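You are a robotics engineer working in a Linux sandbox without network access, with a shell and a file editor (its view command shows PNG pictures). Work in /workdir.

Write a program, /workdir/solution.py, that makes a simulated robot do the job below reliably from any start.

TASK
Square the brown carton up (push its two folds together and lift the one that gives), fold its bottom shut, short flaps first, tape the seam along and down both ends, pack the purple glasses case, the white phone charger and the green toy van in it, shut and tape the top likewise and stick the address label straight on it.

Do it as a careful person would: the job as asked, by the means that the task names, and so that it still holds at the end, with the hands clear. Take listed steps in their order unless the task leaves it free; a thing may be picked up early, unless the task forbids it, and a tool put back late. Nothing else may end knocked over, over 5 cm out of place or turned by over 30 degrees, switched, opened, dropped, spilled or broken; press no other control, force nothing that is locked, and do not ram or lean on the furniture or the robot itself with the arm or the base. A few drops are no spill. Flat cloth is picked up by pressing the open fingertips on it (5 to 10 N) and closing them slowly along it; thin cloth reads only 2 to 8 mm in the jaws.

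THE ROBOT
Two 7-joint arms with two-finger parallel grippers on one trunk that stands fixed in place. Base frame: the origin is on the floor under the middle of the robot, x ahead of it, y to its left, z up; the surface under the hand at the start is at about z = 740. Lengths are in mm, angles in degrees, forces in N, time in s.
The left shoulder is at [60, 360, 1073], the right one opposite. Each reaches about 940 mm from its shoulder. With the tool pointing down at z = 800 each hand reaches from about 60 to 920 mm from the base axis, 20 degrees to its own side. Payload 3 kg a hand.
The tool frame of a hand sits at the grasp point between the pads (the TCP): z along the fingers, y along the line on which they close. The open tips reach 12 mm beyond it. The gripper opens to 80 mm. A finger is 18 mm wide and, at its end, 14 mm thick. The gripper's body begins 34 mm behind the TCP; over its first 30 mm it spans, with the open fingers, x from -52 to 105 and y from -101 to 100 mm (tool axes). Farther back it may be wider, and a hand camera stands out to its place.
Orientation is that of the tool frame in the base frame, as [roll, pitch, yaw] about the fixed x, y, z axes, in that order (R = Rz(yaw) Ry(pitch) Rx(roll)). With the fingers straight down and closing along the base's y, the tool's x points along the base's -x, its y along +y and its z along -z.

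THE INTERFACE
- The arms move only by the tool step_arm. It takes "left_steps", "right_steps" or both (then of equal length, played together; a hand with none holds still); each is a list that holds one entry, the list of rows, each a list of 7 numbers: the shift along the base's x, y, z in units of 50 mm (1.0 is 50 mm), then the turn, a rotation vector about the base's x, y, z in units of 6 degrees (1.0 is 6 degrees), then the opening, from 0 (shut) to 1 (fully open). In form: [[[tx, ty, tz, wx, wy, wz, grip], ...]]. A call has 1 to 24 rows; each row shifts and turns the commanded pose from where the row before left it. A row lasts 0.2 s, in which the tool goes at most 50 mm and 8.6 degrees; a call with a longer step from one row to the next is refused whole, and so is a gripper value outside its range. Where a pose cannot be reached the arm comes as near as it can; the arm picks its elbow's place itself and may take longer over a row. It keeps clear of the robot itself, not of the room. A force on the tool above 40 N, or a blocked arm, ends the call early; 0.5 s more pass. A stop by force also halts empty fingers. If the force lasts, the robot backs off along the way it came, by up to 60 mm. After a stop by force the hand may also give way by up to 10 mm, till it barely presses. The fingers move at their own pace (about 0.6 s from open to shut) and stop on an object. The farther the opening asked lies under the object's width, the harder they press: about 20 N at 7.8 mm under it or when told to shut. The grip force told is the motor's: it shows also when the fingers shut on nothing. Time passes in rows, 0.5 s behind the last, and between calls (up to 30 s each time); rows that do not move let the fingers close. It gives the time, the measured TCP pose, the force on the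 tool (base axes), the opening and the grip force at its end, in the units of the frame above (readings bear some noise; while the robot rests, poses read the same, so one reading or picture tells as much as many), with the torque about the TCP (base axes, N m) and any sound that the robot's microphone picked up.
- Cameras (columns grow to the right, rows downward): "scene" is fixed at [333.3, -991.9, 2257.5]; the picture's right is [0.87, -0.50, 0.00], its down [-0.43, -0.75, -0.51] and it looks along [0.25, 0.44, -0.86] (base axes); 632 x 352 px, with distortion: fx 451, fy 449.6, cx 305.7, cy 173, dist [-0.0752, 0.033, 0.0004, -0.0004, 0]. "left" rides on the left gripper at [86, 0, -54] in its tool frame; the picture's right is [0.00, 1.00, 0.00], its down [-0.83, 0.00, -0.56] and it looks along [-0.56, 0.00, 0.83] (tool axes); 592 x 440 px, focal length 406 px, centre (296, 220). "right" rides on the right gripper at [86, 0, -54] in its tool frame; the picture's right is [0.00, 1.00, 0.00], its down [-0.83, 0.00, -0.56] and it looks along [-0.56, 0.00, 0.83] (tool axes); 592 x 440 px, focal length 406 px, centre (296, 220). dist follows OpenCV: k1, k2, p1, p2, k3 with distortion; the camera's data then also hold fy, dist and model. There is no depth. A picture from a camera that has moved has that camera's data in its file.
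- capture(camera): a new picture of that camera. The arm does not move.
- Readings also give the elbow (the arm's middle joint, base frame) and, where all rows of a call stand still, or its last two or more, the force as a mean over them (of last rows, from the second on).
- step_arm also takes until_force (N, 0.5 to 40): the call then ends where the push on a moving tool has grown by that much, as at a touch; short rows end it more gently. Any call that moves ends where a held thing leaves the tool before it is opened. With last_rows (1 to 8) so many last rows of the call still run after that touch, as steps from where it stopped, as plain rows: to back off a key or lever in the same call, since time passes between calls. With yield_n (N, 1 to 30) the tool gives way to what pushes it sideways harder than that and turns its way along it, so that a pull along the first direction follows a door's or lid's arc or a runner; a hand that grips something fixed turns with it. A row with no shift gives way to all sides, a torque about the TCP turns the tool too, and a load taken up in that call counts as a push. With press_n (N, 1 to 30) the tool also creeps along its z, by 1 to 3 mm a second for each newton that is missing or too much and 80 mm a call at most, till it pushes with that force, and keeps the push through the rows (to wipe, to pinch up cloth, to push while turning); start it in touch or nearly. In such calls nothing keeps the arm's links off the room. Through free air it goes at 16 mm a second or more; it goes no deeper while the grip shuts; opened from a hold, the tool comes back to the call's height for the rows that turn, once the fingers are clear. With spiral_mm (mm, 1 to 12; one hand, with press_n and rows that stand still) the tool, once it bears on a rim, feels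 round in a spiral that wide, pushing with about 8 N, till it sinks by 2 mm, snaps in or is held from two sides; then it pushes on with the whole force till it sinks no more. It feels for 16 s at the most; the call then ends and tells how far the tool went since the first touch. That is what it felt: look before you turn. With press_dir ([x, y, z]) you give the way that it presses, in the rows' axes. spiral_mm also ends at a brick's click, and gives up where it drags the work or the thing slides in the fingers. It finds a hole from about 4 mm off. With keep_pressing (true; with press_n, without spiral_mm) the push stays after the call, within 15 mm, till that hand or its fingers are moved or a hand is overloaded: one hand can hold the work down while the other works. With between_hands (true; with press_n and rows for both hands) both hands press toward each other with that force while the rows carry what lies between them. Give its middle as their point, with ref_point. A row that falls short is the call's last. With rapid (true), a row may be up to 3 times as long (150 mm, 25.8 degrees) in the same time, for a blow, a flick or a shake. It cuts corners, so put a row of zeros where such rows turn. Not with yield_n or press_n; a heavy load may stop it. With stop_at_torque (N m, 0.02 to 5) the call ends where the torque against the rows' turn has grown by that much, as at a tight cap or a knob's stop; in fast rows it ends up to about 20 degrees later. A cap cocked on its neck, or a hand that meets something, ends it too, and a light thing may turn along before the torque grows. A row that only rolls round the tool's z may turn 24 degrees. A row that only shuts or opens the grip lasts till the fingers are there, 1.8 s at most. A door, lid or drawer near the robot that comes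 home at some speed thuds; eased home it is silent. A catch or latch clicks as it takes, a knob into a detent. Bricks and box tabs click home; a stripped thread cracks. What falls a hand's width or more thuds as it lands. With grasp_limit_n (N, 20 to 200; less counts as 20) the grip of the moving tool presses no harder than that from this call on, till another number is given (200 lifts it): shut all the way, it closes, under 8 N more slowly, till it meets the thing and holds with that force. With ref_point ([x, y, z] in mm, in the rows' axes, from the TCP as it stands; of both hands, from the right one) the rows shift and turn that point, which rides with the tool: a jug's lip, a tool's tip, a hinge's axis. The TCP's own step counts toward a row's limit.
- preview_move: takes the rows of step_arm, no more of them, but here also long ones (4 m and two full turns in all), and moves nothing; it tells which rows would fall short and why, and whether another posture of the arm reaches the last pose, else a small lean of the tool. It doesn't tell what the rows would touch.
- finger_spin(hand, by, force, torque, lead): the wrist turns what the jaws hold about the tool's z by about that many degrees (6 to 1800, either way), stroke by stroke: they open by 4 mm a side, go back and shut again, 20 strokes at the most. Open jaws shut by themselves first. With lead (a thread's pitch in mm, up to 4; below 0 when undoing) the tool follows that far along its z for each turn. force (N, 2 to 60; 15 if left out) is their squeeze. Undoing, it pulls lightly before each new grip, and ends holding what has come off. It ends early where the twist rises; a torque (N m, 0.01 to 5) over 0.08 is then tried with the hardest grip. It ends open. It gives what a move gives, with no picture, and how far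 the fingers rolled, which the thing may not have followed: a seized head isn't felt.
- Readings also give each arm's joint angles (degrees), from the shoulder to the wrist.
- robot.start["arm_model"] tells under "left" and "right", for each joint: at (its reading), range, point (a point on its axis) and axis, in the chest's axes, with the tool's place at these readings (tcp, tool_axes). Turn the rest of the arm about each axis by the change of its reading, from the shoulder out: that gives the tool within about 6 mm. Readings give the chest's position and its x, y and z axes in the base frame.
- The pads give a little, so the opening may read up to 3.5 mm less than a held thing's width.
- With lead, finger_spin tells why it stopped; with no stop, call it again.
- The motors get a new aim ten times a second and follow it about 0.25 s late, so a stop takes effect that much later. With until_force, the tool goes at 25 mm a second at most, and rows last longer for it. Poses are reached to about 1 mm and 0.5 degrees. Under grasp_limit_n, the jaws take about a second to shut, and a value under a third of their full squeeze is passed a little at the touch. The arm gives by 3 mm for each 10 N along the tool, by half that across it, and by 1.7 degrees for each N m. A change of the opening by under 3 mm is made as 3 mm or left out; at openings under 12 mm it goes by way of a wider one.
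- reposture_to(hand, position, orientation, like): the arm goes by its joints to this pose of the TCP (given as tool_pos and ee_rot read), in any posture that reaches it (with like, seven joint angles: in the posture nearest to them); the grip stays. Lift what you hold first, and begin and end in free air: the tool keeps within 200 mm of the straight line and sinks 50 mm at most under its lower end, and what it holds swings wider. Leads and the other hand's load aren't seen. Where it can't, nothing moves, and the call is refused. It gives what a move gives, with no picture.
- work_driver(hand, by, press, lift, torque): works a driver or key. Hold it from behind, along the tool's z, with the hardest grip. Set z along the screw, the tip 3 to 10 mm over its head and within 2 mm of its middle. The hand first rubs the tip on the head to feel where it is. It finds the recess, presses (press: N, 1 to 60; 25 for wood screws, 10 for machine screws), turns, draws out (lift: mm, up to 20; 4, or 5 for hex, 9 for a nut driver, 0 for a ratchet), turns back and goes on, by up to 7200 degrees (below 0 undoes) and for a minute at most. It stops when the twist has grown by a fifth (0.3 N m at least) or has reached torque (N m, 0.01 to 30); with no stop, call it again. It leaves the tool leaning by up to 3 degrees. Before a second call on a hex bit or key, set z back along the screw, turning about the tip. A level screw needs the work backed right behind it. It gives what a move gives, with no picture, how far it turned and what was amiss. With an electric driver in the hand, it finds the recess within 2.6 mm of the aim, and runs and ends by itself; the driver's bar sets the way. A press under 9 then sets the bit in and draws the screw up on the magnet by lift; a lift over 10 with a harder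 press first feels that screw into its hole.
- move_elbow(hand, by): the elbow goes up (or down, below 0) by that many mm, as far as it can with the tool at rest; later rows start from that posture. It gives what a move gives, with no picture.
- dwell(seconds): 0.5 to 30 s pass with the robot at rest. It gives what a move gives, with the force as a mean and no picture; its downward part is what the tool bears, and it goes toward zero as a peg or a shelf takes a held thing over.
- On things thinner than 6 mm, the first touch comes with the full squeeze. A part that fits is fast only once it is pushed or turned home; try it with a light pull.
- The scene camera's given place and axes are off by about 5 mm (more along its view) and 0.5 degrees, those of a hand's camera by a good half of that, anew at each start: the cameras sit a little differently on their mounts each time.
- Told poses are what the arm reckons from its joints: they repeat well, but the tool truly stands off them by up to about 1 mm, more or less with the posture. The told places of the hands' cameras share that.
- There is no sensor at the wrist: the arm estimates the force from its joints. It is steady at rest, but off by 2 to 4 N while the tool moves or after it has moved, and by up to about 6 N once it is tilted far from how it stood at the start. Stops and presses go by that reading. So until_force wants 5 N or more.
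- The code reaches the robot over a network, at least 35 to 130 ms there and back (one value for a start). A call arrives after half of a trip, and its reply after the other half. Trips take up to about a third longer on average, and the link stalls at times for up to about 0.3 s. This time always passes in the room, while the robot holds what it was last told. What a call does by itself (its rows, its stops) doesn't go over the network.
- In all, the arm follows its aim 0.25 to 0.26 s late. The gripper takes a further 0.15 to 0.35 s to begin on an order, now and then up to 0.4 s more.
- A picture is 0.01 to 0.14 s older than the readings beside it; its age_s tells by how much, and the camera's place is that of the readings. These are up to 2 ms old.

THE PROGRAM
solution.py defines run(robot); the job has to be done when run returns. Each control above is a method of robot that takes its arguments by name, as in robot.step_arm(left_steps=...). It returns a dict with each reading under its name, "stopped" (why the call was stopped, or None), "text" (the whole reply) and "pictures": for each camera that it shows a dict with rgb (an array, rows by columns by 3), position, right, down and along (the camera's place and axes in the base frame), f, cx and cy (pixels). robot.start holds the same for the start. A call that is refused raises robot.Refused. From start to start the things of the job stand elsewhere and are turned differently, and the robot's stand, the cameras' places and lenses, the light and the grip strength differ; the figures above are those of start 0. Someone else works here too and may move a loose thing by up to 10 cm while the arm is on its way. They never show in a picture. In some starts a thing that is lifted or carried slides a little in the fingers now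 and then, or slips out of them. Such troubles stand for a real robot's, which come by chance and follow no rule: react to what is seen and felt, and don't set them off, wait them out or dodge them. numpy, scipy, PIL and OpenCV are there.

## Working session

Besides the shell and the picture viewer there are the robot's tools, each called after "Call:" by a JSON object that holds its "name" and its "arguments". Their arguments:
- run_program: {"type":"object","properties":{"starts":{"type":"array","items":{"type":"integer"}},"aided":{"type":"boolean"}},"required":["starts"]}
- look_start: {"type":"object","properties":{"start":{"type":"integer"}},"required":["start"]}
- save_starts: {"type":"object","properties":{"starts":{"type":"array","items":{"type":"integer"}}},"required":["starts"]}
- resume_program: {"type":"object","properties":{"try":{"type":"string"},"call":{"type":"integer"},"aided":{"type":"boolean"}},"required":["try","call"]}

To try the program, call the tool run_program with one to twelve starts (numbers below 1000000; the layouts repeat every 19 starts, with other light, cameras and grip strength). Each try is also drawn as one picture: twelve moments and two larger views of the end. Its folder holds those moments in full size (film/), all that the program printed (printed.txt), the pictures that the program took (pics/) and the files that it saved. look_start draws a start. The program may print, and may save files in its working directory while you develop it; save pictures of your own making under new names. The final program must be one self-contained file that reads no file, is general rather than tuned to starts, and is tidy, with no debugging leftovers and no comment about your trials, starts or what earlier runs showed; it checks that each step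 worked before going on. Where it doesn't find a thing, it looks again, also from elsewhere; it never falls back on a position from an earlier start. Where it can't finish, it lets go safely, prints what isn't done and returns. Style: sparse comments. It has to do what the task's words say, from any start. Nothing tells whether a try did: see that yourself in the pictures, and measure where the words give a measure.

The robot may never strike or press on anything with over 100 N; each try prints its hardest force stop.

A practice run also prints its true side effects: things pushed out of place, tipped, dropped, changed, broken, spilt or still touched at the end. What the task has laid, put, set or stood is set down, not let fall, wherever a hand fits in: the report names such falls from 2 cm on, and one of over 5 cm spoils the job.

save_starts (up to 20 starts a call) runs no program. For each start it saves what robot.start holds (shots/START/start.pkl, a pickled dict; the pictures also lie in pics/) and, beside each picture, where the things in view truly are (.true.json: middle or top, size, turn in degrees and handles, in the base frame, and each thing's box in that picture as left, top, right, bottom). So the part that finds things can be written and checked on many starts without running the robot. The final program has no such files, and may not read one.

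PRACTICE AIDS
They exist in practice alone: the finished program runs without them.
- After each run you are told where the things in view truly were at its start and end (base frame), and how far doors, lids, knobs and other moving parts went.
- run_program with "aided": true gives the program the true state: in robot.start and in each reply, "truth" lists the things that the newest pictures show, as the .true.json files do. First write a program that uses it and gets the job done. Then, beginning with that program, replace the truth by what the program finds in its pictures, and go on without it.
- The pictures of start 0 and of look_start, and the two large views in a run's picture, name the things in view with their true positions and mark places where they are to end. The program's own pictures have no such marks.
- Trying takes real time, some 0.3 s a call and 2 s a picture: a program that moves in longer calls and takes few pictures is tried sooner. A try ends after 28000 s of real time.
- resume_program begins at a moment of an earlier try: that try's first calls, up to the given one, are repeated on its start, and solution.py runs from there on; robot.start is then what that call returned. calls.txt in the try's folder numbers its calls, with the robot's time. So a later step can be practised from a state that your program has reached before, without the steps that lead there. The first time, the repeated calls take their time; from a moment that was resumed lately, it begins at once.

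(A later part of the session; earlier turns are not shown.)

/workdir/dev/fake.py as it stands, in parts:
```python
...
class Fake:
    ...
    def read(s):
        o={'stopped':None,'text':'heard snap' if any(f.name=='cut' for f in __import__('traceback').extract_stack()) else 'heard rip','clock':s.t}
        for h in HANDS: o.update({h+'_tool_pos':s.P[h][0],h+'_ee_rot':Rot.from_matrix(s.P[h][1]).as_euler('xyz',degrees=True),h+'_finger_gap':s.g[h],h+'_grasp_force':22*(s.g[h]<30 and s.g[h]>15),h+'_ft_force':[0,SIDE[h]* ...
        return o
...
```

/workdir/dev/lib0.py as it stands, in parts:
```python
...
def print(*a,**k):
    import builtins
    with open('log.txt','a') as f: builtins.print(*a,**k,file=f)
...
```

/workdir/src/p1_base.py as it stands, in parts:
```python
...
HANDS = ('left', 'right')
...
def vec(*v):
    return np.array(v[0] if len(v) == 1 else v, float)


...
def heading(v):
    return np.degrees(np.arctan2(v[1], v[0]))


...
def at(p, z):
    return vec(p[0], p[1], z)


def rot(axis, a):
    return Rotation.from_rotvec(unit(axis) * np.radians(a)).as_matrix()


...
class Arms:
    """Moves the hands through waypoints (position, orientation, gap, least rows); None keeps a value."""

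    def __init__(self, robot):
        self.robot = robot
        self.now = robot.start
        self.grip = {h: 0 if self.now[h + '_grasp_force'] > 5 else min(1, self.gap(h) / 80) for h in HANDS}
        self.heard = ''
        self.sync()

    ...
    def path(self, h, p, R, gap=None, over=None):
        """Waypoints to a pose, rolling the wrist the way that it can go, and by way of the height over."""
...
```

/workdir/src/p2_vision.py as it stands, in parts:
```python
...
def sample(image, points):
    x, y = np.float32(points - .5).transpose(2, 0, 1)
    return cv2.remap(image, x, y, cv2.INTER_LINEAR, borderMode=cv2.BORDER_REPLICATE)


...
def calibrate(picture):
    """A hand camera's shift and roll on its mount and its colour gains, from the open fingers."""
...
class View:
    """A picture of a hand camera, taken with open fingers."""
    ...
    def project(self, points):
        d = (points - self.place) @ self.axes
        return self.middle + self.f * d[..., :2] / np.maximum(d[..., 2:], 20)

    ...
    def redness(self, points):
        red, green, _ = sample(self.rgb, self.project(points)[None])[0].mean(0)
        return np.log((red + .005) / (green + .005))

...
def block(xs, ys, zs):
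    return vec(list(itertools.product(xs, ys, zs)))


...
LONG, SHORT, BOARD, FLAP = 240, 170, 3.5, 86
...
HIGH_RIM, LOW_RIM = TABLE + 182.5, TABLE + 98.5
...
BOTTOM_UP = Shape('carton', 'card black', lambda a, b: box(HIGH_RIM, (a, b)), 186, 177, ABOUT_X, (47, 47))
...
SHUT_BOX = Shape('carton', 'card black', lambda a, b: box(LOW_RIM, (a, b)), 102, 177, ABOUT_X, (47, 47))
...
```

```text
truly, parts that move: brown carton front bottom flap turns from 90 (shut) to 0 (open) degrees: 0 at the start, -0.2 to 90.3 on the way, 90 at the end; brown carton left bottom flap turns from 90 (shut) to 0 (open) degrees: 0 at the start, -57.9 to 160.1 on the way, 89.7 at the end; brown carton back bottom flap turns from 90 (shut) to 0 (open) degrees: 0 at the start, -27.7 to 90.3 on the way, 90 at the end; brown carton right bottom flap turns from 90 (shut) to 0 (open) degrees: -0 at the start, -31.1 to 162.6 on the way, 89.7 at the end; brown carton left wall turns from 90 (shut) to 0 (open) degrees: 2 at the start, 2 to 134.3 on the way, 88.8 at the end; brown carton back wall turns from 90 (shut) to 0 (open) degrees: 178 at the start, 45.7 to 178 on the way, 91.2 at the end; brown carton left top flap turns from 90 (shut) to 0 (open) degrees: 0 at the start, -1.7 to 124.1 on the way, 89.9 at the end; brown carton front top flap turns from 90 (shut) to 0 (open) degrees: 0 at the start, -44.9 to 90.3 on the way, 90.2 at the end
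The carton is packed, taped and labelled.

start 1007: the program ran to its end; ended at 795 s after 360 calls; force stops 0; side effects: none; picture: runs/057_start1007/film.png
truly, at the start (base frame, mm): purple glasses case middle [782.0, 37.0, 758.0], turned 115.0 degrees; brown carton inside top [690.0, -219.0, 828.0], turned -98.0 degrees; white phone charger middle [649.0, 32.0, 754.0], turned 61.0 degrees; green toy van middle [744.0, 227.0, 759.0], turned 109.0 degrees; address label middle [915.0, 84.0, 815.0], turned -87.0 degrees; brown carton back bottom flap middle [617.0, -380.0, 752.0], turned to 0.0 degrees (shut 90.0, open 0.0); brown carton right bottom flap middle [615.0, -415.0, 745.0], turned to -0.0 degrees (shut 90.0, open 0.0); brown carton back wall middle [709.0, -394.0, 752.0], turned to 178.0 degrees (shut 90.0, open 0.0); brown carton front bottom flap middle [641.0, -212.0, 742.0], turned to 0.0 degrees (shut 90.0, open 0.0); brown carton right wall middle [704.0, -429.0, 745.0], turned to 2.0 degrees (shut 90.0, open 0.0); brown carton left bottom flap middle [650.0, -178.0, 749.0], turned to 0.0 degrees (shut 90.0, open 0.0); label feeder middle [941.0, 85.0, 777.0], turned -87.0 degrees; brown carton left wall middle [739.0, -191.0, 749.0], turned to 2.0 degrees (shut 90.0, open 0.0); brown carton back top flap middle [802.0, -407.0, 752.0], turned to 0.0 degrees (shut 90.0, open 0.0); brown carton right top flap middle [793.0, -441.0, 745.0], turned to -0.0 degrees (shut 90.0, open 0.0); brown carton front top flap middle [827.0, -239.0, 742.0], turned to 0.0 degrees (shut 90.0, open 0.0)
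truly, at the end (base frame, mm): brown carton middle [652.0, -214.0, 792.0], turned -180.0 degrees; address label middle [641.0, -174.0, 845.0], turned -89.0 degrees; brown carton back top flap middle [646.0, -84.0, 843.0], turned to 90.2 degrees (shut 90.0, open 0.0); brown carton right top flap middle [570.0, -127.0, 839.0], turned to 89.9 degrees (shut 90.0, open 0.0); brown carton front top flap middle [652.0, -171.0, 843.0], turned to 90.2 degrees (shut 90.0, open 0.0); brown carton left top flap middle [728.0, -128.0, 839.0], turned to 89.9 degrees (shut 90.0, open 0.0); brown carton back wall middle [646.0, -40.0, 792.0], turned to 91.7 degrees (shut 90.0, open 0.0); brown carton right wall middle [527.0, -128.0, 792.0], turned to 88.3 degrees (shut 90.0, open 0.0); brown carton left wall middle [771.0, -126.0, 792.0], turned to 88.3 degrees (shut 90.0, open 0.0)
truly, parts that move: brown carton back bottom flap turns from 90 (shut) to 0 (open) degrees: 0 at the start, -11.9 to 90.3 on the way, 90 at the end; brown carton right bottom flap turns from 90 (shut) to 0 (open) degrees: -0 at the start, -31.4 to 164.4 on the way, 89.7 at the end; brown carton back wall turns from 90 (shut) to 0 (open) degrees: 178 at the start, 46.6 to 178 on the way, 91.7 at the end; brown carton front bottom flap turns from 90 (shut) to 0 (open) degrees: 0 at the start, -0.4 to 90.3 on the way, 90 at the end; brown carton right wall turns from 90 (shut) to 0 (open) degrees: 2 at the start, 2 to 133.4 on the way, 88.3 at the end; brown carton left bottom flap turns from 90 (shut) to 0 (open) degrees: 0 at the start, -58.2 to 162 on the way, 89.7 at the end; brown carton left wall turns from 90 (shut) to 0 (open) degrees: 2 at the start, 2 to 133.4 on the way, 88.3 at the end; brown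 carton back top flap turns from 90 (shut) to 0 (open) degrees: 0 at the start, -60.2 to 90.3 on the way, 90.2 at the end
The carton is packed, taped and labelled.

start 1008: the program ran to its end; ended at 875 s after 414 calls; force stops 0; side effects: none; picture: runs/057_start1008/film.png
truly, at the start (base frame, mm): brown carton middle [753.0, -230.0, 742.0], turned -80.0 degrees; purple glasses case middle [601.0, -3.0, 758.0], turned -114.0 degrees; brown carton inside top [709.0, -237.0, 828.0], turned -80.0 degrees; white phone charger middle [724.0, 218.0, 754.0], turned 82.0 degrees; green toy van middle [729.0, 80.0, 759.0], turned -132.0 degrees; address label middle [860.0, 93.0, 815.0], turned -101.0 degrees; brown carton left bottom flap middle [658.0, -211.0, 749.0], turned to 0.0 degrees (shut 90.0, open 0.0); brown carton front bottom flap middle [660.0, -246.0, 742.0], turned to 0.0 degrees (shut 90.0, open 0.0); brown carton left wall middle [747.0, -195.0, 749.0], turned to 2.0 degrees (shut 90.0, open 0.0); label feeder middle [886.0, 88.0, 777.0], turned -101.0 degrees; brown carton back bottom flap middle [689.0, -413.0, 752.0], turned to 0.0 degrees (shut 90.0, open 0.0); brown carton right bottom flap middle [699.0, -447.0, 745.0], turned to -0.0 degrees (shut 90.0, open 0.0)
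truly, at the end (base frame, mm): brown carton middle [656.0, -213.0, 792.0], turned -178.0 degrees; address label middle [642.0, -172.0, 845.0], turned -89.0 degrees; brown carton back top flap middle [648.0, -82.0, 843.0], turned to 90.2 degrees (shut 90.0, open 0.0); brown carton right top flap middle [572.0, -127.0, 839.0], turned to 89.9 degrees (shut 90.0, open 0.0); brown carton front top flap middle [654.0, -169.0, 843.0], turned to 90.2 degrees (shut 90.0, open 0.0); brown carton left top flap middle [730.0, -124.0, 839.0], turned to 89.9 degrees (shut 90.0, open 0.0); brown carton back wall middle [646.0, -39.0, 792.0], turned to 91.4 degrees (shut 90.0, open 0.0); brown carton right wall middle [529.0, -130.0, 792.0], turned to 88.6 degrees (shut 90.0, open 0.0); brown carton left wall middle [773.0, -122.0, 792.0], turned to 88.6 degrees (shut 90.0, open 0.0); label feeder middle [885.0, 89.0, 777.0], turned -101.0 degrees
truly, parts that move: brown carton left bottom flap turns from 90 (shut) to 0 (open) degrees: 0 at the start, -57.9 to 159.5 on the way, 89.7 at the end; brown carton front bottom flap turns from 90 (shut) to 0 (open) degrees: 0 at the start, -0.3 to 90.3 on the way, 90 at the end; brown carton left wall turns from 90 (shut) to 0 (open) degrees: 2 at the start, 2 to 134 on the way, 88.6 at the end; brown carton back bottom flap turns from 90 (shut) to 0 (open) degrees: 0 at the start, -14.8 to 90.3 on the way, 90 at the end; brown carton right bottom flap turns from 90 (shut) to 0 (open) degrees: -0 at the start, -30.8 to 163.7 on the way, 89.7 at the end; brown carton left top flap turns from 90 (shut) to 0 (open) degrees: 0 at the start, -1.3 to 122.1 on the way, 89.9 at the end; brown carton front top flap turns from 90 (shut) to 0 (open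) degrees: 0 at the start, -44 to 90.3 on the way, 90.2 at the end; brown carton back wall turns from 90 (shut) to 0 (open) degrees: 178 at the start, 46 to 178 on the way, 91.4 at the end
The carton is packed, taped and labelled.

start 1009: the program ran to its end; ended at 756 s after 351 calls; force stops 0; side effects: none; picture: runs/057_start1009/film.png
truly, at the start (base frame, mm): brown carton middle [673.0, -188.0, 742.0], turned -85.0 degrees; purple glasses case middle [773.0, 156.0, 758.0], turned -98.0 degrees; brown carton inside top [628.0, -192.0, 828.0], turned -85.0 degrees; white phone charger middle [628.0, 61.0, 754.0], turned -18.0 degrees; green toy van middle [662.0, 226.0, 759.0], turned -12.0 degrees; address label middle [879.0, 119.0, 815.0], turned -81.0 degrees; brown carton back bottom flap middle [594.0, -366.0, 752.0], turned to 0.0 degrees (shut 90.0, open 0.0); brown carton front bottom flap middle [579.0, -196.0, 742.0], turned to 0.0 degrees (shut 90.0, open 0.0); brown carton left bottom flap middle [580.0, -161.0, 749.0], turned to 0.0 degrees (shut 90.0, open 0.0); brown carton back wall middle [687.0, -358.0, 752.0], turned to 178.0 degrees (shut 90.0, open 0.0); brown carton left wall middle [670.0, -153.0, 749.0], turned to 2.0 degrees (shut 90.0, open 0.0); label feeder middle [905.0, 123.0, 777.0], turned -81.0 degrees; brown carton back top flap middle [781.0, -349.0, 752.0], turned to 0.0 degrees (shut 90.0, open 0.0); brown carton front top flap middle [766.0, -180.0, 742.0], turned to 0.0 degrees (shut 90.0, open 0.0); brown carton left top flap middle [759.0, -146.0, 749.0], turned to 0.0 degrees (shut 90.0, open 0.0)
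truly, at the end (base frame, mm): brown carton middle [648.0, -218.0, 792.0], turned -180.0 degrees; address label middle [642.0, -173.0, 845.0], turned -89.0 degrees; brown carton back top flap middle [644.0, -87.0, 843.0], turned to 90.2 degrees (shut 90.0, open 0.0); brown carton right top flap middle [567.0, -131.0, 839.0], turned to 89.9 degrees (shut 90.0, open 0.0); brown carton front top flap middle [648.0, -175.0, 843.0], turned to 90.2 degrees (shut 90.0, open 0.0); brown carton left top flap middle [724.0, -131.0, 839.0], turned to 89.9 degrees (shut 90.0, open 0.0); brown carton back wall middle [643.0, -44.0, 792.0], turned to 91.3 degrees (shut 90.0, open 0.0); brown carton right wall middle [524.0, -132.0, 792.0], turned to 88.7 degrees (shut 90.0, open 0.0); brown carton left wall middle [768.0, -130.0, 792.0], turned to 88.7 degrees (shut 90.0, open 0.0)
truly, parts that move: brown carton back bottom flap turns from 90 (shut) to 0 (open) degrees: 0 at the start, -11.6 to 90.3 on the way, 90 at the end; brown carton front bottom flap turns from 90 (shut) to 0 (open) degrees: 0 at the start, -1 to 90.3 on the way, 90 at the end; brown carton left bottom flap turns from 90 (shut) to 0 (open) degrees: 0 at the start, -57.7 to 162.3 on the way, 89.7 at the end; brown carton back wall turns from 90 (shut) to 0 (open) degrees: 178 at the start, 45.5 to 178 on the way, 91.3 at the end; brown carton left wall turns from 90 (shut) to 0 (open) degrees: 2 at the start, 2 to 134.5 on the way, 88.7 at the end; brown carton back top flap turns from 90 (shut) to 0 (open) degrees: 0 at the start, -60.5 to 90.3 on the way, 90.2 at the end; brown carton front top flap turns from 90 (shut) to 0 (open) degrees: 0 at the start, -44.8 to 90.3 on the way, 90.2 at the end; brown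 carton left top flap turns from 90 (shut) to 0 (open) degrees: 0 at the start, -1.5 to 123.2 on the way, 89.9 at the end
The carton is packed, taped and labelled.

start 1010: the program ran to its end; ended at 781 s after 375 calls; force stops 0; side effects: none; picture: runs/057_start1010/film.png
truly, at the start (base frame, mm): brown carton middle [735.0, -185.0, 742.0], turned -90.0 degrees; purple glasses case middle [772.0, 22.0, 758.0], turned 69.0 degrees; brown carton inside top [690.0, -185.0, 828.0], turned -90.0 degrees; white phone charger middle [627.0, 19.0, 754.0], turned -128.0 degrees; green toy van middle [809.0, 180.0, 759.0], turned 50.0 degrees; address label middle [875.0, 55.0, 815.0], turned -90.0 degrees; brown carton back bottom flap middle [641.0, -355.0, 752.0], turned to 0.0 degrees (shut 90.0, open 0.0); brown carton right bottom flap middle [645.0, -390.0, 745.0], turned to -0.0 degrees (shut 90.0, open 0.0); brown carton front bottom flap middle [641.0, -185.0, 742.0], turned to 0.0 degrees (shut 90.0, open 0.0); brown carton back wall middle [735.0, -355.0, 752.0], turned to 178.0 degrees (shut 90.0, open 0.0); brown carton left bottom flap middle [645.0, -150.0, 749.0], turned to 0.0 degrees (shut 90.0, open 0.0); brown carton right wall middle [735.0, -391.0, 745.0], turned to 2.0 degrees (shut 90.0, open 0.0); brown carton left wall middle [735.0, -150.0, 749.0], turned to 2.0 degrees (shut 90.0, open 0.0); brown carton back top flap middle [829.0, -355.0, 752.0], turned to 0.0 degrees (shut 90.0, open 0.0); label feeder middle [901.0, 55.0, 777.0], turned -90.0 degrees; red tape gun middle [749.0, -596.0, 769.0], turned 10.0 degrees
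truly, at the end (base frame, mm): brown carton middle [653.0, -214.0, 792.0], turned -179.0 degrees; address label middle [647.0, -171.0, 845.0], turned -89.0 degrees; brown carton back top flap middle [645.0, -83.0, 843.0], turned to 90.2 degrees (shut 90.0, open 0.0); brown carton right top flap middle [570.0, -126.0, 839.0], turned to 89.9 degrees (shut 90.0, open 0.0); brown carton front top flap middle [653.0, -171.0, 843.0], turned to 90.2 degrees (shut 90.0, open 0.0); brown carton left top flap middle [728.0, -128.0, 839.0], turned to 89.9 degrees (shut 90.0, open 0.0); brown carton back wall middle [645.0, -40.0, 792.0], turned to 92.3 degrees (shut 90.0, open 0.0); brown carton right wall middle [527.0, -128.0, 792.0], turned to 87.7 degrees (shut 90.0, open 0.0); brown carton left wall middle [771.0, -126.0, 792.0], turned to 87.7 degrees (shut 90.0, open 0.0); label feeder middle [901.0, 54.0, 777.0], turned -90.0 degrees; red tape gun middle [751.0, -598.0, 769.0], turned 9.0 degrees
truly, parts that move: brown carton back bottom flap turns from 90 (shut) to 0 (open) degrees: 0 at the start, -26 to 90.3 on the way, 90 at the end; brown carton right bottom flap turns from 90 (shut) to 0 (open) degrees: -0 at the start, -31.5 to 166.7 on the way, 89.7 at the end; brown carton front bottom flap turns from 90 (shut) to 0 (open) degrees: 0 at the start, -0.2 to 90.3 on the way, 90 at the end; brown carton back wall turns from 90 (shut) to 0 (open) degrees: 178 at the start, 45.6 to 178 on the way, 92.3 at the end; brown carton left bottom flap turns from 90 (shut) to 0 (open) degrees: 0 at the start, -58.2 to 161.2 on the way, 89.7 at the end; brown carton right wall turns from 90 (shut) to 0 (open) degrees: 2 at the start, 2 to 134.4 on the way, 87.7 at the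 end; brown carton left wall turns from 90 (shut) to 0 (open) degrees: 2 at the start, 2 to 134.4 on the way, 87.7 at the end; brown carton back top flap turns from 90 (shut) to 0 (open) degrees: 0 at the start, -60.1 to 90.3 on the way, 90.2 at the end
The carton is packed, taped and labelled.

start 1011: the program ran to its end; ended at 837 s after 396 calls; force stops 0; side effects: none; picture: runs/057_start1011/film.png
truly, at the start (base frame, mm): brown carton middle [668.0, -215.0, 742.0], turned -89.0 degrees; purple glasses case middle [645.0, 13.0, 758.0], turned 10.0 degrees; brown carton inside top [624.0, -216.0, 828.0], turned -89.0 degrees; white phone charger middle [663.0, 118.0, 754.0], turned -102.0 degrees; green toy van middle [670.0, 193.0, 759.0], turned -166.0 degrees; address label middle [815.0, 106.0, 815.0], turned -102.0 degrees; brown carton front bottom flap middle [575.0, -217.0, 742.0], turned to 0.0 degrees (shut 90.0, open 0.0); brown carton left bottom flap middle [578.0, -182.0, 749.0], turned to 0.0 degrees (shut 90.0, open 0.0); brown carton back bottom flap middle [579.0, -387.0, 752.0], turned to 0.0 degrees (shut 90.0, open 0.0); brown carton right bottom flap middle [583.0, -422.0, 745.0], turned to -0.0 degrees (shut 90.0, open 0.0); brown carton left wall middle [668.0, -179.0, 749.0], turned to 2.0 degrees (shut 90.0, open 0.0); brown carton back wall middle [673.0, -384.0, 752.0], turned to 178.0 degrees (shut 90.0, open 0.0); label feeder middle [841.0, 100.0, 777.0], turned -102.0 degrees; brown carton left top flap middle [757.0, -177.0, 749.0], turned to 0.0 degrees (shut 90.0, open 0.0); brown carton front top flap middle [762.0, -212.0, 742.0], turned to 0.0 degrees (shut 90.0, open 0.0); brown carton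 back top flap middle [766.0, -382.0, 752.0], turned to 0.0 degrees (shut 90.0, open 0.0)
truly, at the end (base frame, mm): brown carton middle [650.0, -217.0, 792.0], turned -180.0 degrees; address label middle [641.0, -173.0, 845.0], turned -89.0 degrees; brown carton back top flap middle [647.0, -86.0, 843.0], turned to 90.2 degrees (shut 90.0, open 0.0); brown carton right top flap middle [570.0, -130.0, 839.0], turned to 89.9 degrees (shut 90.0, open 0.0); brown carton front top flap middle [650.0, -174.0, 843.0], turned to 90.2 degrees (shut 90.0, open 0.0); brown carton left top flap middle [727.0, -130.0, 839.0], turned to 89.9 degrees (shut 90.0, open 0.0); brown carton back wall middle [647.0, -43.0, 792.0], turned to 90.9 degrees (shut 90.0, open 0.0); brown carton right wall middle [527.0, -130.0, 792.0], turned to 89.1 degrees (shut 90.0, open 0.0); brown carton left wall middle [770.0, -130.0, 792.0], turned to 89.1 degrees (shut 90.0, open 0.0); label feeder middle [841.0, 100.0, 777.0], turned -102.0 degrees
truly, parts that move: brown carton front bottom flap turns from 90 (shut) to 0 (open) degrees: 0 at the start, -0.3 to 90.3 on the way, 90 at the end; brown carton left bottom flap turns from 90 (shut) to 0 (open) degrees: 0 at the start, -58 to 160.6 on the way, 89.7 at the end; brown carton back bottom flap turns from 90 (shut) to 0 (open) degrees: 0 at the start, -11.5 to 90.4 on the way, 90 at the end; brown carton right bottom flap turns from 90 (shut) to 0 (open) degrees: -0 at the start, -30.8 to 161.8 on the way, 89.7 at the end; brown carton left wall turns from 90 (shut) to 0 (open) degrees: 2 at the start, 2 to 134 on the way, 89.1 at the end; brown carton back wall turns from 90 (shut) to 0 (open) degrees: 178 at the start, 46 to 178 on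 the way, 90.9 at the end; brown carton left top flap turns from 90 (shut) to 0 (open) degrees: 0 at the start, -1.5 to 125.8 on the way, 89.9 at the end; brown carton front top flap turns from 90 (shut) to 0 (open) degrees: 0 at the start, -44.9 to 90.3 on the way, 90.2 at the end
The carton is packed, taped and labelled.
```

```bash
cd /workdir; md5sum solution.py dev/final_057.py; ls runs/057_start1004; ls runs/057_start1004/film; ls runs/057_start1004/pics | tail -24; head -5 runs/057_start1004/calls.txt; tail -3 runs/057_start1004/calls.txt; cat dev/tails.py
```

```text
9b6ccb9351856f0aeffec3e312c49c78  solution.py
9b6ccb9351856f0aeffec3e312c49c78  dev/final_057.py
calls.txt
film
film.png
pics
printed.txt
solution.py
00_0s.png
01_42s.png
02_67s.png
03_105s.png
04_154s.png
05_220s.png
06_278s.png
07_395s.png
08_550s.png
09_715s.png
10_795s.png
11_896s.png
416_right.json
416_right.png
421_right.json
421_right.png
449_right.json
449_right.png
452_left.json
452_left.png
453_right.json
453_right.png
455_left.json
455_left.png
456_right.json
456_right.png
459_left.json
459_left.png
465_left.json
465_left.png
467_right.json
467_right.png
486_left.json
486_left.png
487_right.json
487_right.png
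1 2.0 s step_arm
2 2.1 s capture
3 2.2 s capture
4 9.1 s step_arm
5 9.2 s capture
432 896.3 s step_arm
433 896.3 s capture
434 896.4 s capture
"""tails.py RUNGLOB : rectified end walls from the check_tails pictures"""
import sys,glob,json,re
for f in('p1_base','p2_vision'): exec(open(f'/workdir/src/{f}.py').read())
def load(f):
    j=json.load(open(f[:-4]+'.json')); j['rgb']=cv2.imread(f)[...,::-1]; return j
rows=[]
for d in sorted(glob.glob(f'/workdir/runs/{sys.argv[1]}*')):
    L=open(d+'/log.txt').read().split('\n'); cal={h:calibrate(load(sorted(glob.glob(f'{d}/v*{h}.png'))[0])) for h in 'lr'}; tiles=[]
    for i,l in enumerate(L):
        if l.startswith(('   tail','   redness')) and not L[i-1].startswith(('   tail','   redness')):
            n=int(L[i-1].split()[0]); see=next(x for x in L[i:] if 'see carton' in x); q=[float(x) for x in re.search(r'\[(.*?)\]',see)[1].split()]
            stage=[x for x in L[:i] if x.startswith('== ') and 'done' not in x][-1]
            top=(HIGH_RIM if 'bottom' in stage else LOW_RIM)+1.5*BOARD; G=rot(Z,q[2])
            for k,h,s in ((1,'l',-1),(2,'r',1)):
                v=View(load(f'{d}/v{n+k:03d}{h}.png'),cal[h]); zz,yy=np.mgrid[10:-110:-1,-60:60:1.]
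                P=np.stack([zz*0+s*123.5,yy,zz],-1)@G.T+at(q,top); im=sample(v.rgb,v.project(P))
                red=np.log((im[...,0]+.005)/(im[...,1]+.005)); c=red[:,50:70].mean(1)-np.r_[red[:,5:25].T,red[:,95:115].T].mean(0)
                on=c>.5*np.median(c[22:38]); end=next((k for k in range(22,120) if not on[k:k+3].any()),120)-10
                im=np.uint8(np.clip(im/im[20:].mean()*110,0,255))[...,::-1].copy()
                for z in (0,25,50,75): cv2.line(im,(0,10+z),(10,10+z),(255,255,255))
                cv2.putText(im,f'{d[-3:]} {stage[8]}{"nf"[s>0]} {end}',(2,116),0,.4,(0,255,255)); tiles.append(im)
    if tiles: rows.append(np.hstack((tiles+[tiles[0]*0]*6)[:6]))
rows+=[rows[0]*0]*(len(rows)%2)
cv2.imwrite('/workdir/pics/m.png',np.hstack([np.vstack(rows[:len(rows)//2]),np.vstack(rows[len(rows)//2:])]))
```

View /workdir/runs/057_start1004/film.png

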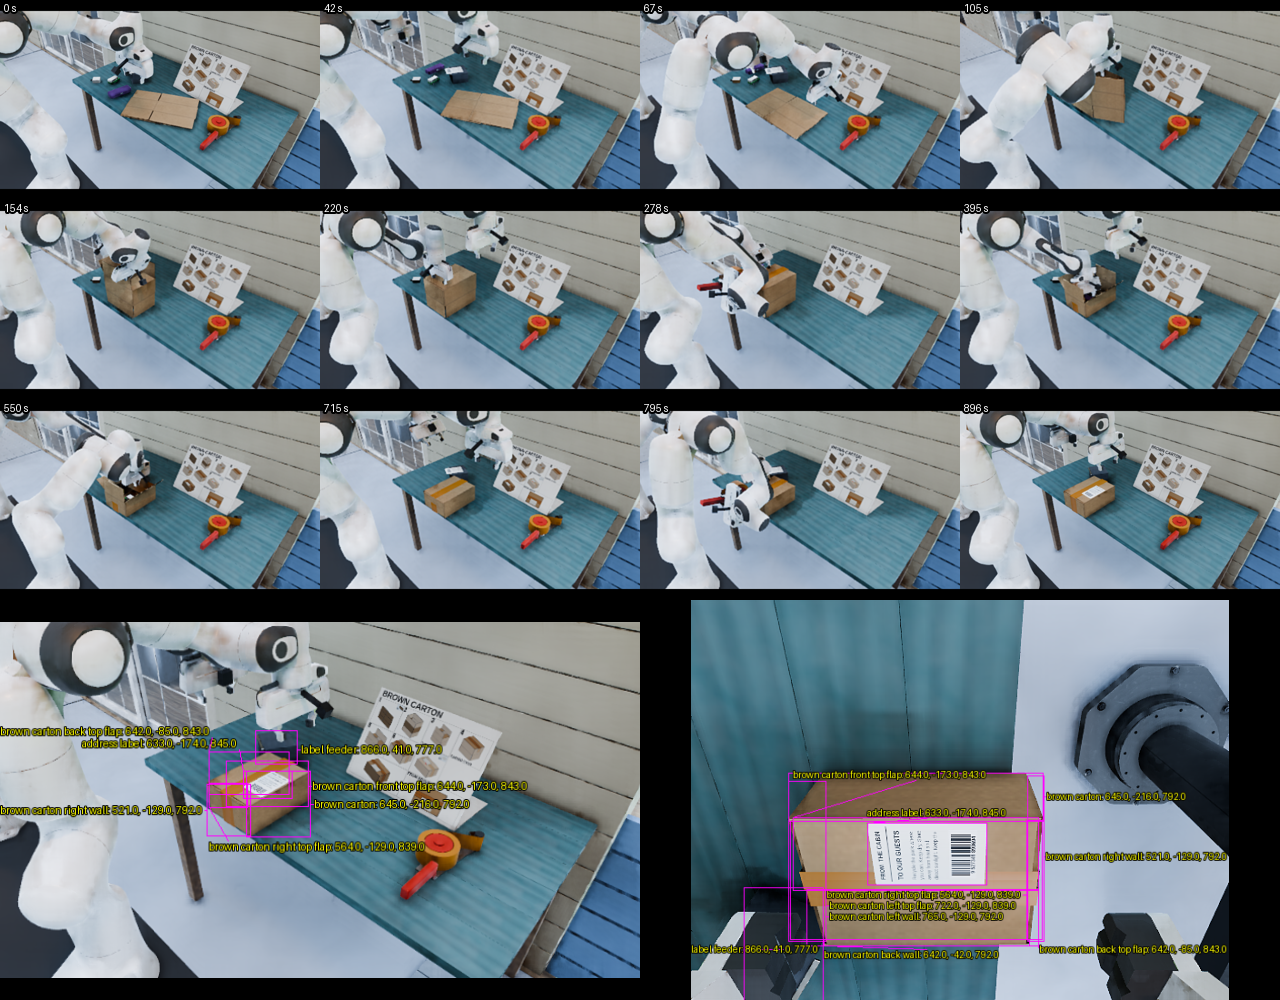

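```bash
cd /workdir; cat runs/057_start1004/pics/487_right.json | head -c 600; echo; cat > dev/verify.py <<'EOF'
"""verify.py RUNGLOB : for final-build runs: contents, rectified end walls and label, from pics/"""
import sys,glob,json,re,os
for f in('p1_base','p2_vision'): exec(open(f'/workdir/src/{f}.py').read())
def load(f):
    j=json.load(open(f[:-4]+'.json')); j['rgb']=cv2.imread(f)[...,::-1]; return j
rows=[]
for d in sorted(glob.glob(f'/workdir/runs/{sys.argv[1]}*')):
    fs=sorted(f for f in glob.glob(d+'/pics/*.png') if 'scene' not in f and not os.path.basename(f).startswith('000'))
    P=[(f,json.load(open(f[:-4]+'.json'))) for f in fs]
    cal={h:calibrate(load(next(f for f in fs if h in os.path.basename(f)))) for h in HANDS}
    hand=lambda f:'left' if f.endswith('left.png') else 'right'
    V=lambda f:View(load(f),cal[hand(f)])
    tiles=[]; note=[]; inside_=None
    for i,(f,j) in enumerate(P[:-3]):
        pos,al=vec(j['position']),vec(j['along'])
        if hand(f)=='left' and abs(pos[2]-1098)<8 and al[1]>.7 and pos[1]<-150: inside_=f
        for rim,shape in ((HIGH_RIM,BOTTOM_UP),(LOW_RIM,SHUT_BOX)):
            top=rim+1.5*BOARD
            if hand(f)=='left' and abs(pos[2]-top-144)<3 and al[0]>.5 and pos[0]<480 and hand(P[i+1][0])=='right':
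                c=(pos+vec(P[i+1][1]['position']))/2; turn=heading(al); G=rot(Z,turn); out=[]
                for k,s in ((0,-1),(1,1)):
                    v=V(P[i+k][0]); zz,yy=np.mgrid[10:-110:-1,-60:60:1.]
                    im=sample(v.rgb,v.project(np.stack([zz*0+s*123.5,yy,zz],-1)@G.T+at(c,top)))
                    wall=at(c,top)+s*123.5*G@X
                    t,cd=(v.redness(wall+block((0,),ys,(-14,-20,-26,-32))@G.T) for ys in ((-8,0,8),(-62,-50,50,62)))
                    im=np.uint8(np.clip(im/im[20:].mean()*110,0,255))[...,::-1].copy()
                    for z in (0,25,50,75): cv2.line(im,(0,10+z),(10,10+z),(255,255,255))
                    tag='bt'[rim==LOW_RIM]+'nf'[s>0]; cv2.putText(im,f'{tag} {t-cd:.2f}',(2,116),0,.4,(0,255,255)); tiles.append(im); out.append(f'{tag}{t-cd:.2f}')
                note+=out
    a=cv2.resize(cv2.imread(inside_)[20:400,40:560],(164,120),interpolation=cv2.INTER_AREA) if inside_ else np.zeros((120,164,3),np.uint8)
    cv2.putText(a,d[-4:],(2,12),0,.45,(0,255,255))
    b=cv2.resize(cv2.imread(fs[-1])[150:420,80:440],(160,120),interpolation=cv2.INTER_AREA)
    rows.append(np.hstack([a]+(tiles+[np.zeros((120,120,3),np.uint8)]*6)[:6]+[b])); print(os.path.basename(d),*note)
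cv2.imwrite('/workdir/pics/m.png',np.vstack(rows))
EOF
python3 dev/verify.py '057_*'
```

```text
{"position": [602.3, -404.9, 1144.3], "right": [-1.0, 0.0042, 0.0004], "down": [0.0039, 0.8753, 0.4835], "along": [0.0017, 0.4835, -0.8753], "f": 406.1, "cx": 296.0, "cy": 220.0, "age_s": 0.026}
057_start1000 bn0.22 bf0.34 tn0.22 tf0.25
057_start1001 bn0.25 bf0.28 tn0.24 tf0.24
057_start1002 bn0.22 bf0.30 tn0.26 tf0.33
057_start1003 bn0.24 bf0.32 tn0.25 tf0.30
057_start1004 bn0.21 bf0.28 tn0.24 tf0.24
057_start1005 bn0.21 bf0.31 tn0.22 tf0.30
057_start1006 bn0.20 bf0.39 tn0.24 tf0.34
057_start1007 bn0.23 bf0.30 tn0.23 tf0.26
057_start1008 bn0.21 bf0.27 tn0.22 tf0.26
057_start1009 bn0.24 bf0.28 tn0.24 tf0.25
057_start1010 bn0.25 bf0.36 tn0.24 tf0.34
057_start1011 bn0.21 bf0.22 tn0.25 tf0.25
```

View /workdir/pics/m.png

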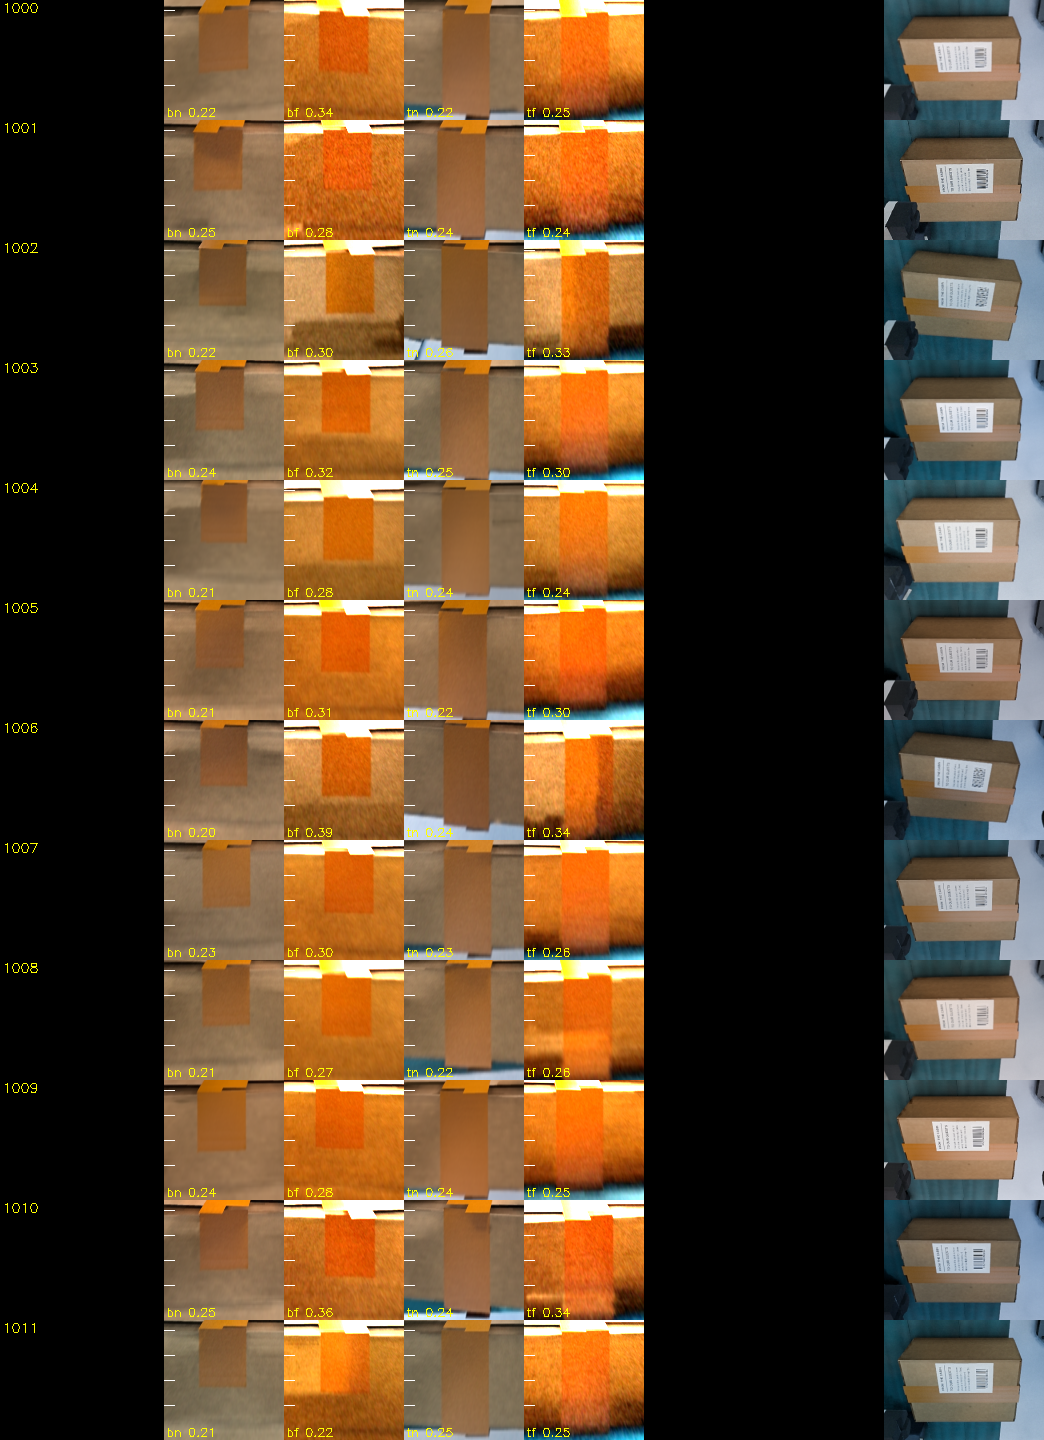

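```bash
cd /workdir && md5sum solution.py dev/final_057.py && cat dev/verify.py && ls -d */057_* 2>/dev/null | head -20; ls
```

```text
9b6ccb9351856f0aeffec3e312c49c78  solution.py
9b6ccb9351856f0aeffec3e312c49c78  dev/final_057.py
"""verify.py RUNGLOB : for final-build runs: contents, rectified end walls and label, from pics/"""
import sys,glob,json,re,os
for f in('p1_base','p2_vision'): exec(open(f'/workdir/src/{f}.py').read())
def load(f):
    j=json.load(open(f[:-4]+'.json')); j['rgb']=cv2.imread(f)[...,::-1]; return j
rows=[]
for d in sorted(glob.glob(f'/workdir/runs/{sys.argv[1]}*')):
    fs=sorted(f for f in glob.glob(d+'/pics/*.png') if 'scene' not in f and not os.path.basename(f).startswith('000'))
    P=[(f,json.load(open(f[:-4]+'.json'))) for f in fs]
    cal={h:calibrate(load(next(f for f in fs if h in os.path.basename(f)))) for h in HANDS}
    hand=lambda f:'left' if f.endswith('left.png') else 'right'
    V=lambda f:View(load(f),cal[hand(f)])
    tiles=[]; note=[]; inside_=None
    for i,(f,j) in enumerate(P[:-3]):
        pos,al=vec(j['position']),vec(j['along'])
        if hand(f)=='left' and abs(pos[2]-1098)<8 and al[1]>.7 and pos[1]<-150: inside_=f
        for rim,shape in ((HIGH_RIM,BOTTOM_UP),(LOW_RIM,SHUT_BOX)):
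            top=rim+1.5*BOARD
            if hand(f)=='left' and abs(pos[2]-top-144)<3 and al[0]>.5 and pos[0]<480 and hand(P[i+1][0])=='right':
                c=(pos+vec(P[i+1][1]['position']))/2; turn=heading(al); G=rot(Z,turn); out=[]
                for k,s in ((0,-1),(1,1)):
                    v=V(P[i+k][0]); zz,yy=np.mgrid[10:-110:-1,-60:60:1.]
                    im=sample(v.rgb,v.project(np.stack([zz*0+s*123.5,yy,zz],-1)@G.T+at(c,top)))
                    wall=at(c,top)+s*123.5*G@X
                    t,cd=(v.redness(wall+block((0,),ys,(-14,-20,-26,-32))@G.T) for ys in ((-8,0,8),(-62,-50,50,62)))
                    im=np.uint8(np.clip(im/im[20:].mean()*110,0,255))[...,::-1].copy()
                    for z in (0,25,50,75): cv2.line(im,(0,10+z),(10,10+z),(255,255,255))
                    tag='bt'[rim==LOW_RIM]+'nf'[s>0]; cv2.putText(im,f'{tag} {t-cd:.2f}',(2,116),0,.4,(0,255,255)); tiles.append(im); out.append(f'{tag}{t-cd:.2f}')
                note+=out
    a=cv2.resize(cv2.imread(inside_)[20:400,40:560],(164,120),interpolation=cv2.INTER_AREA) if inside_ else np.zeros((120,164,3),np.uint8)
    cv2.putText(a,d[-4:],(2,12),0,.45,(0,255,255))
    b=cv2.resize(cv2.imread(fs[-1])[150:420,80:440],(160,120),interpolation=cv2.INTER_AREA)
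    rows.append(np.hstack([a]+(tiles+[np.zeros((120,120,3),np.uint8)]*6)[:6]+[b])); print(os.path.basename(d),*note)
cv2.imwrite('/workdir/pics/m.png',np.vstack(rows))
runs/057_start1000
runs/057_start1001
runs/057_start1002
runs/057_start1003
runs/057_start1004
runs/057_start1005
runs/057_start1006
runs/057_start1007
runs/057_start1008
runs/057_start1009
runs/057_start1010
runs/057_start1011
__pycache__
dev
pics
runs
shots
solution.py
src
start0
```

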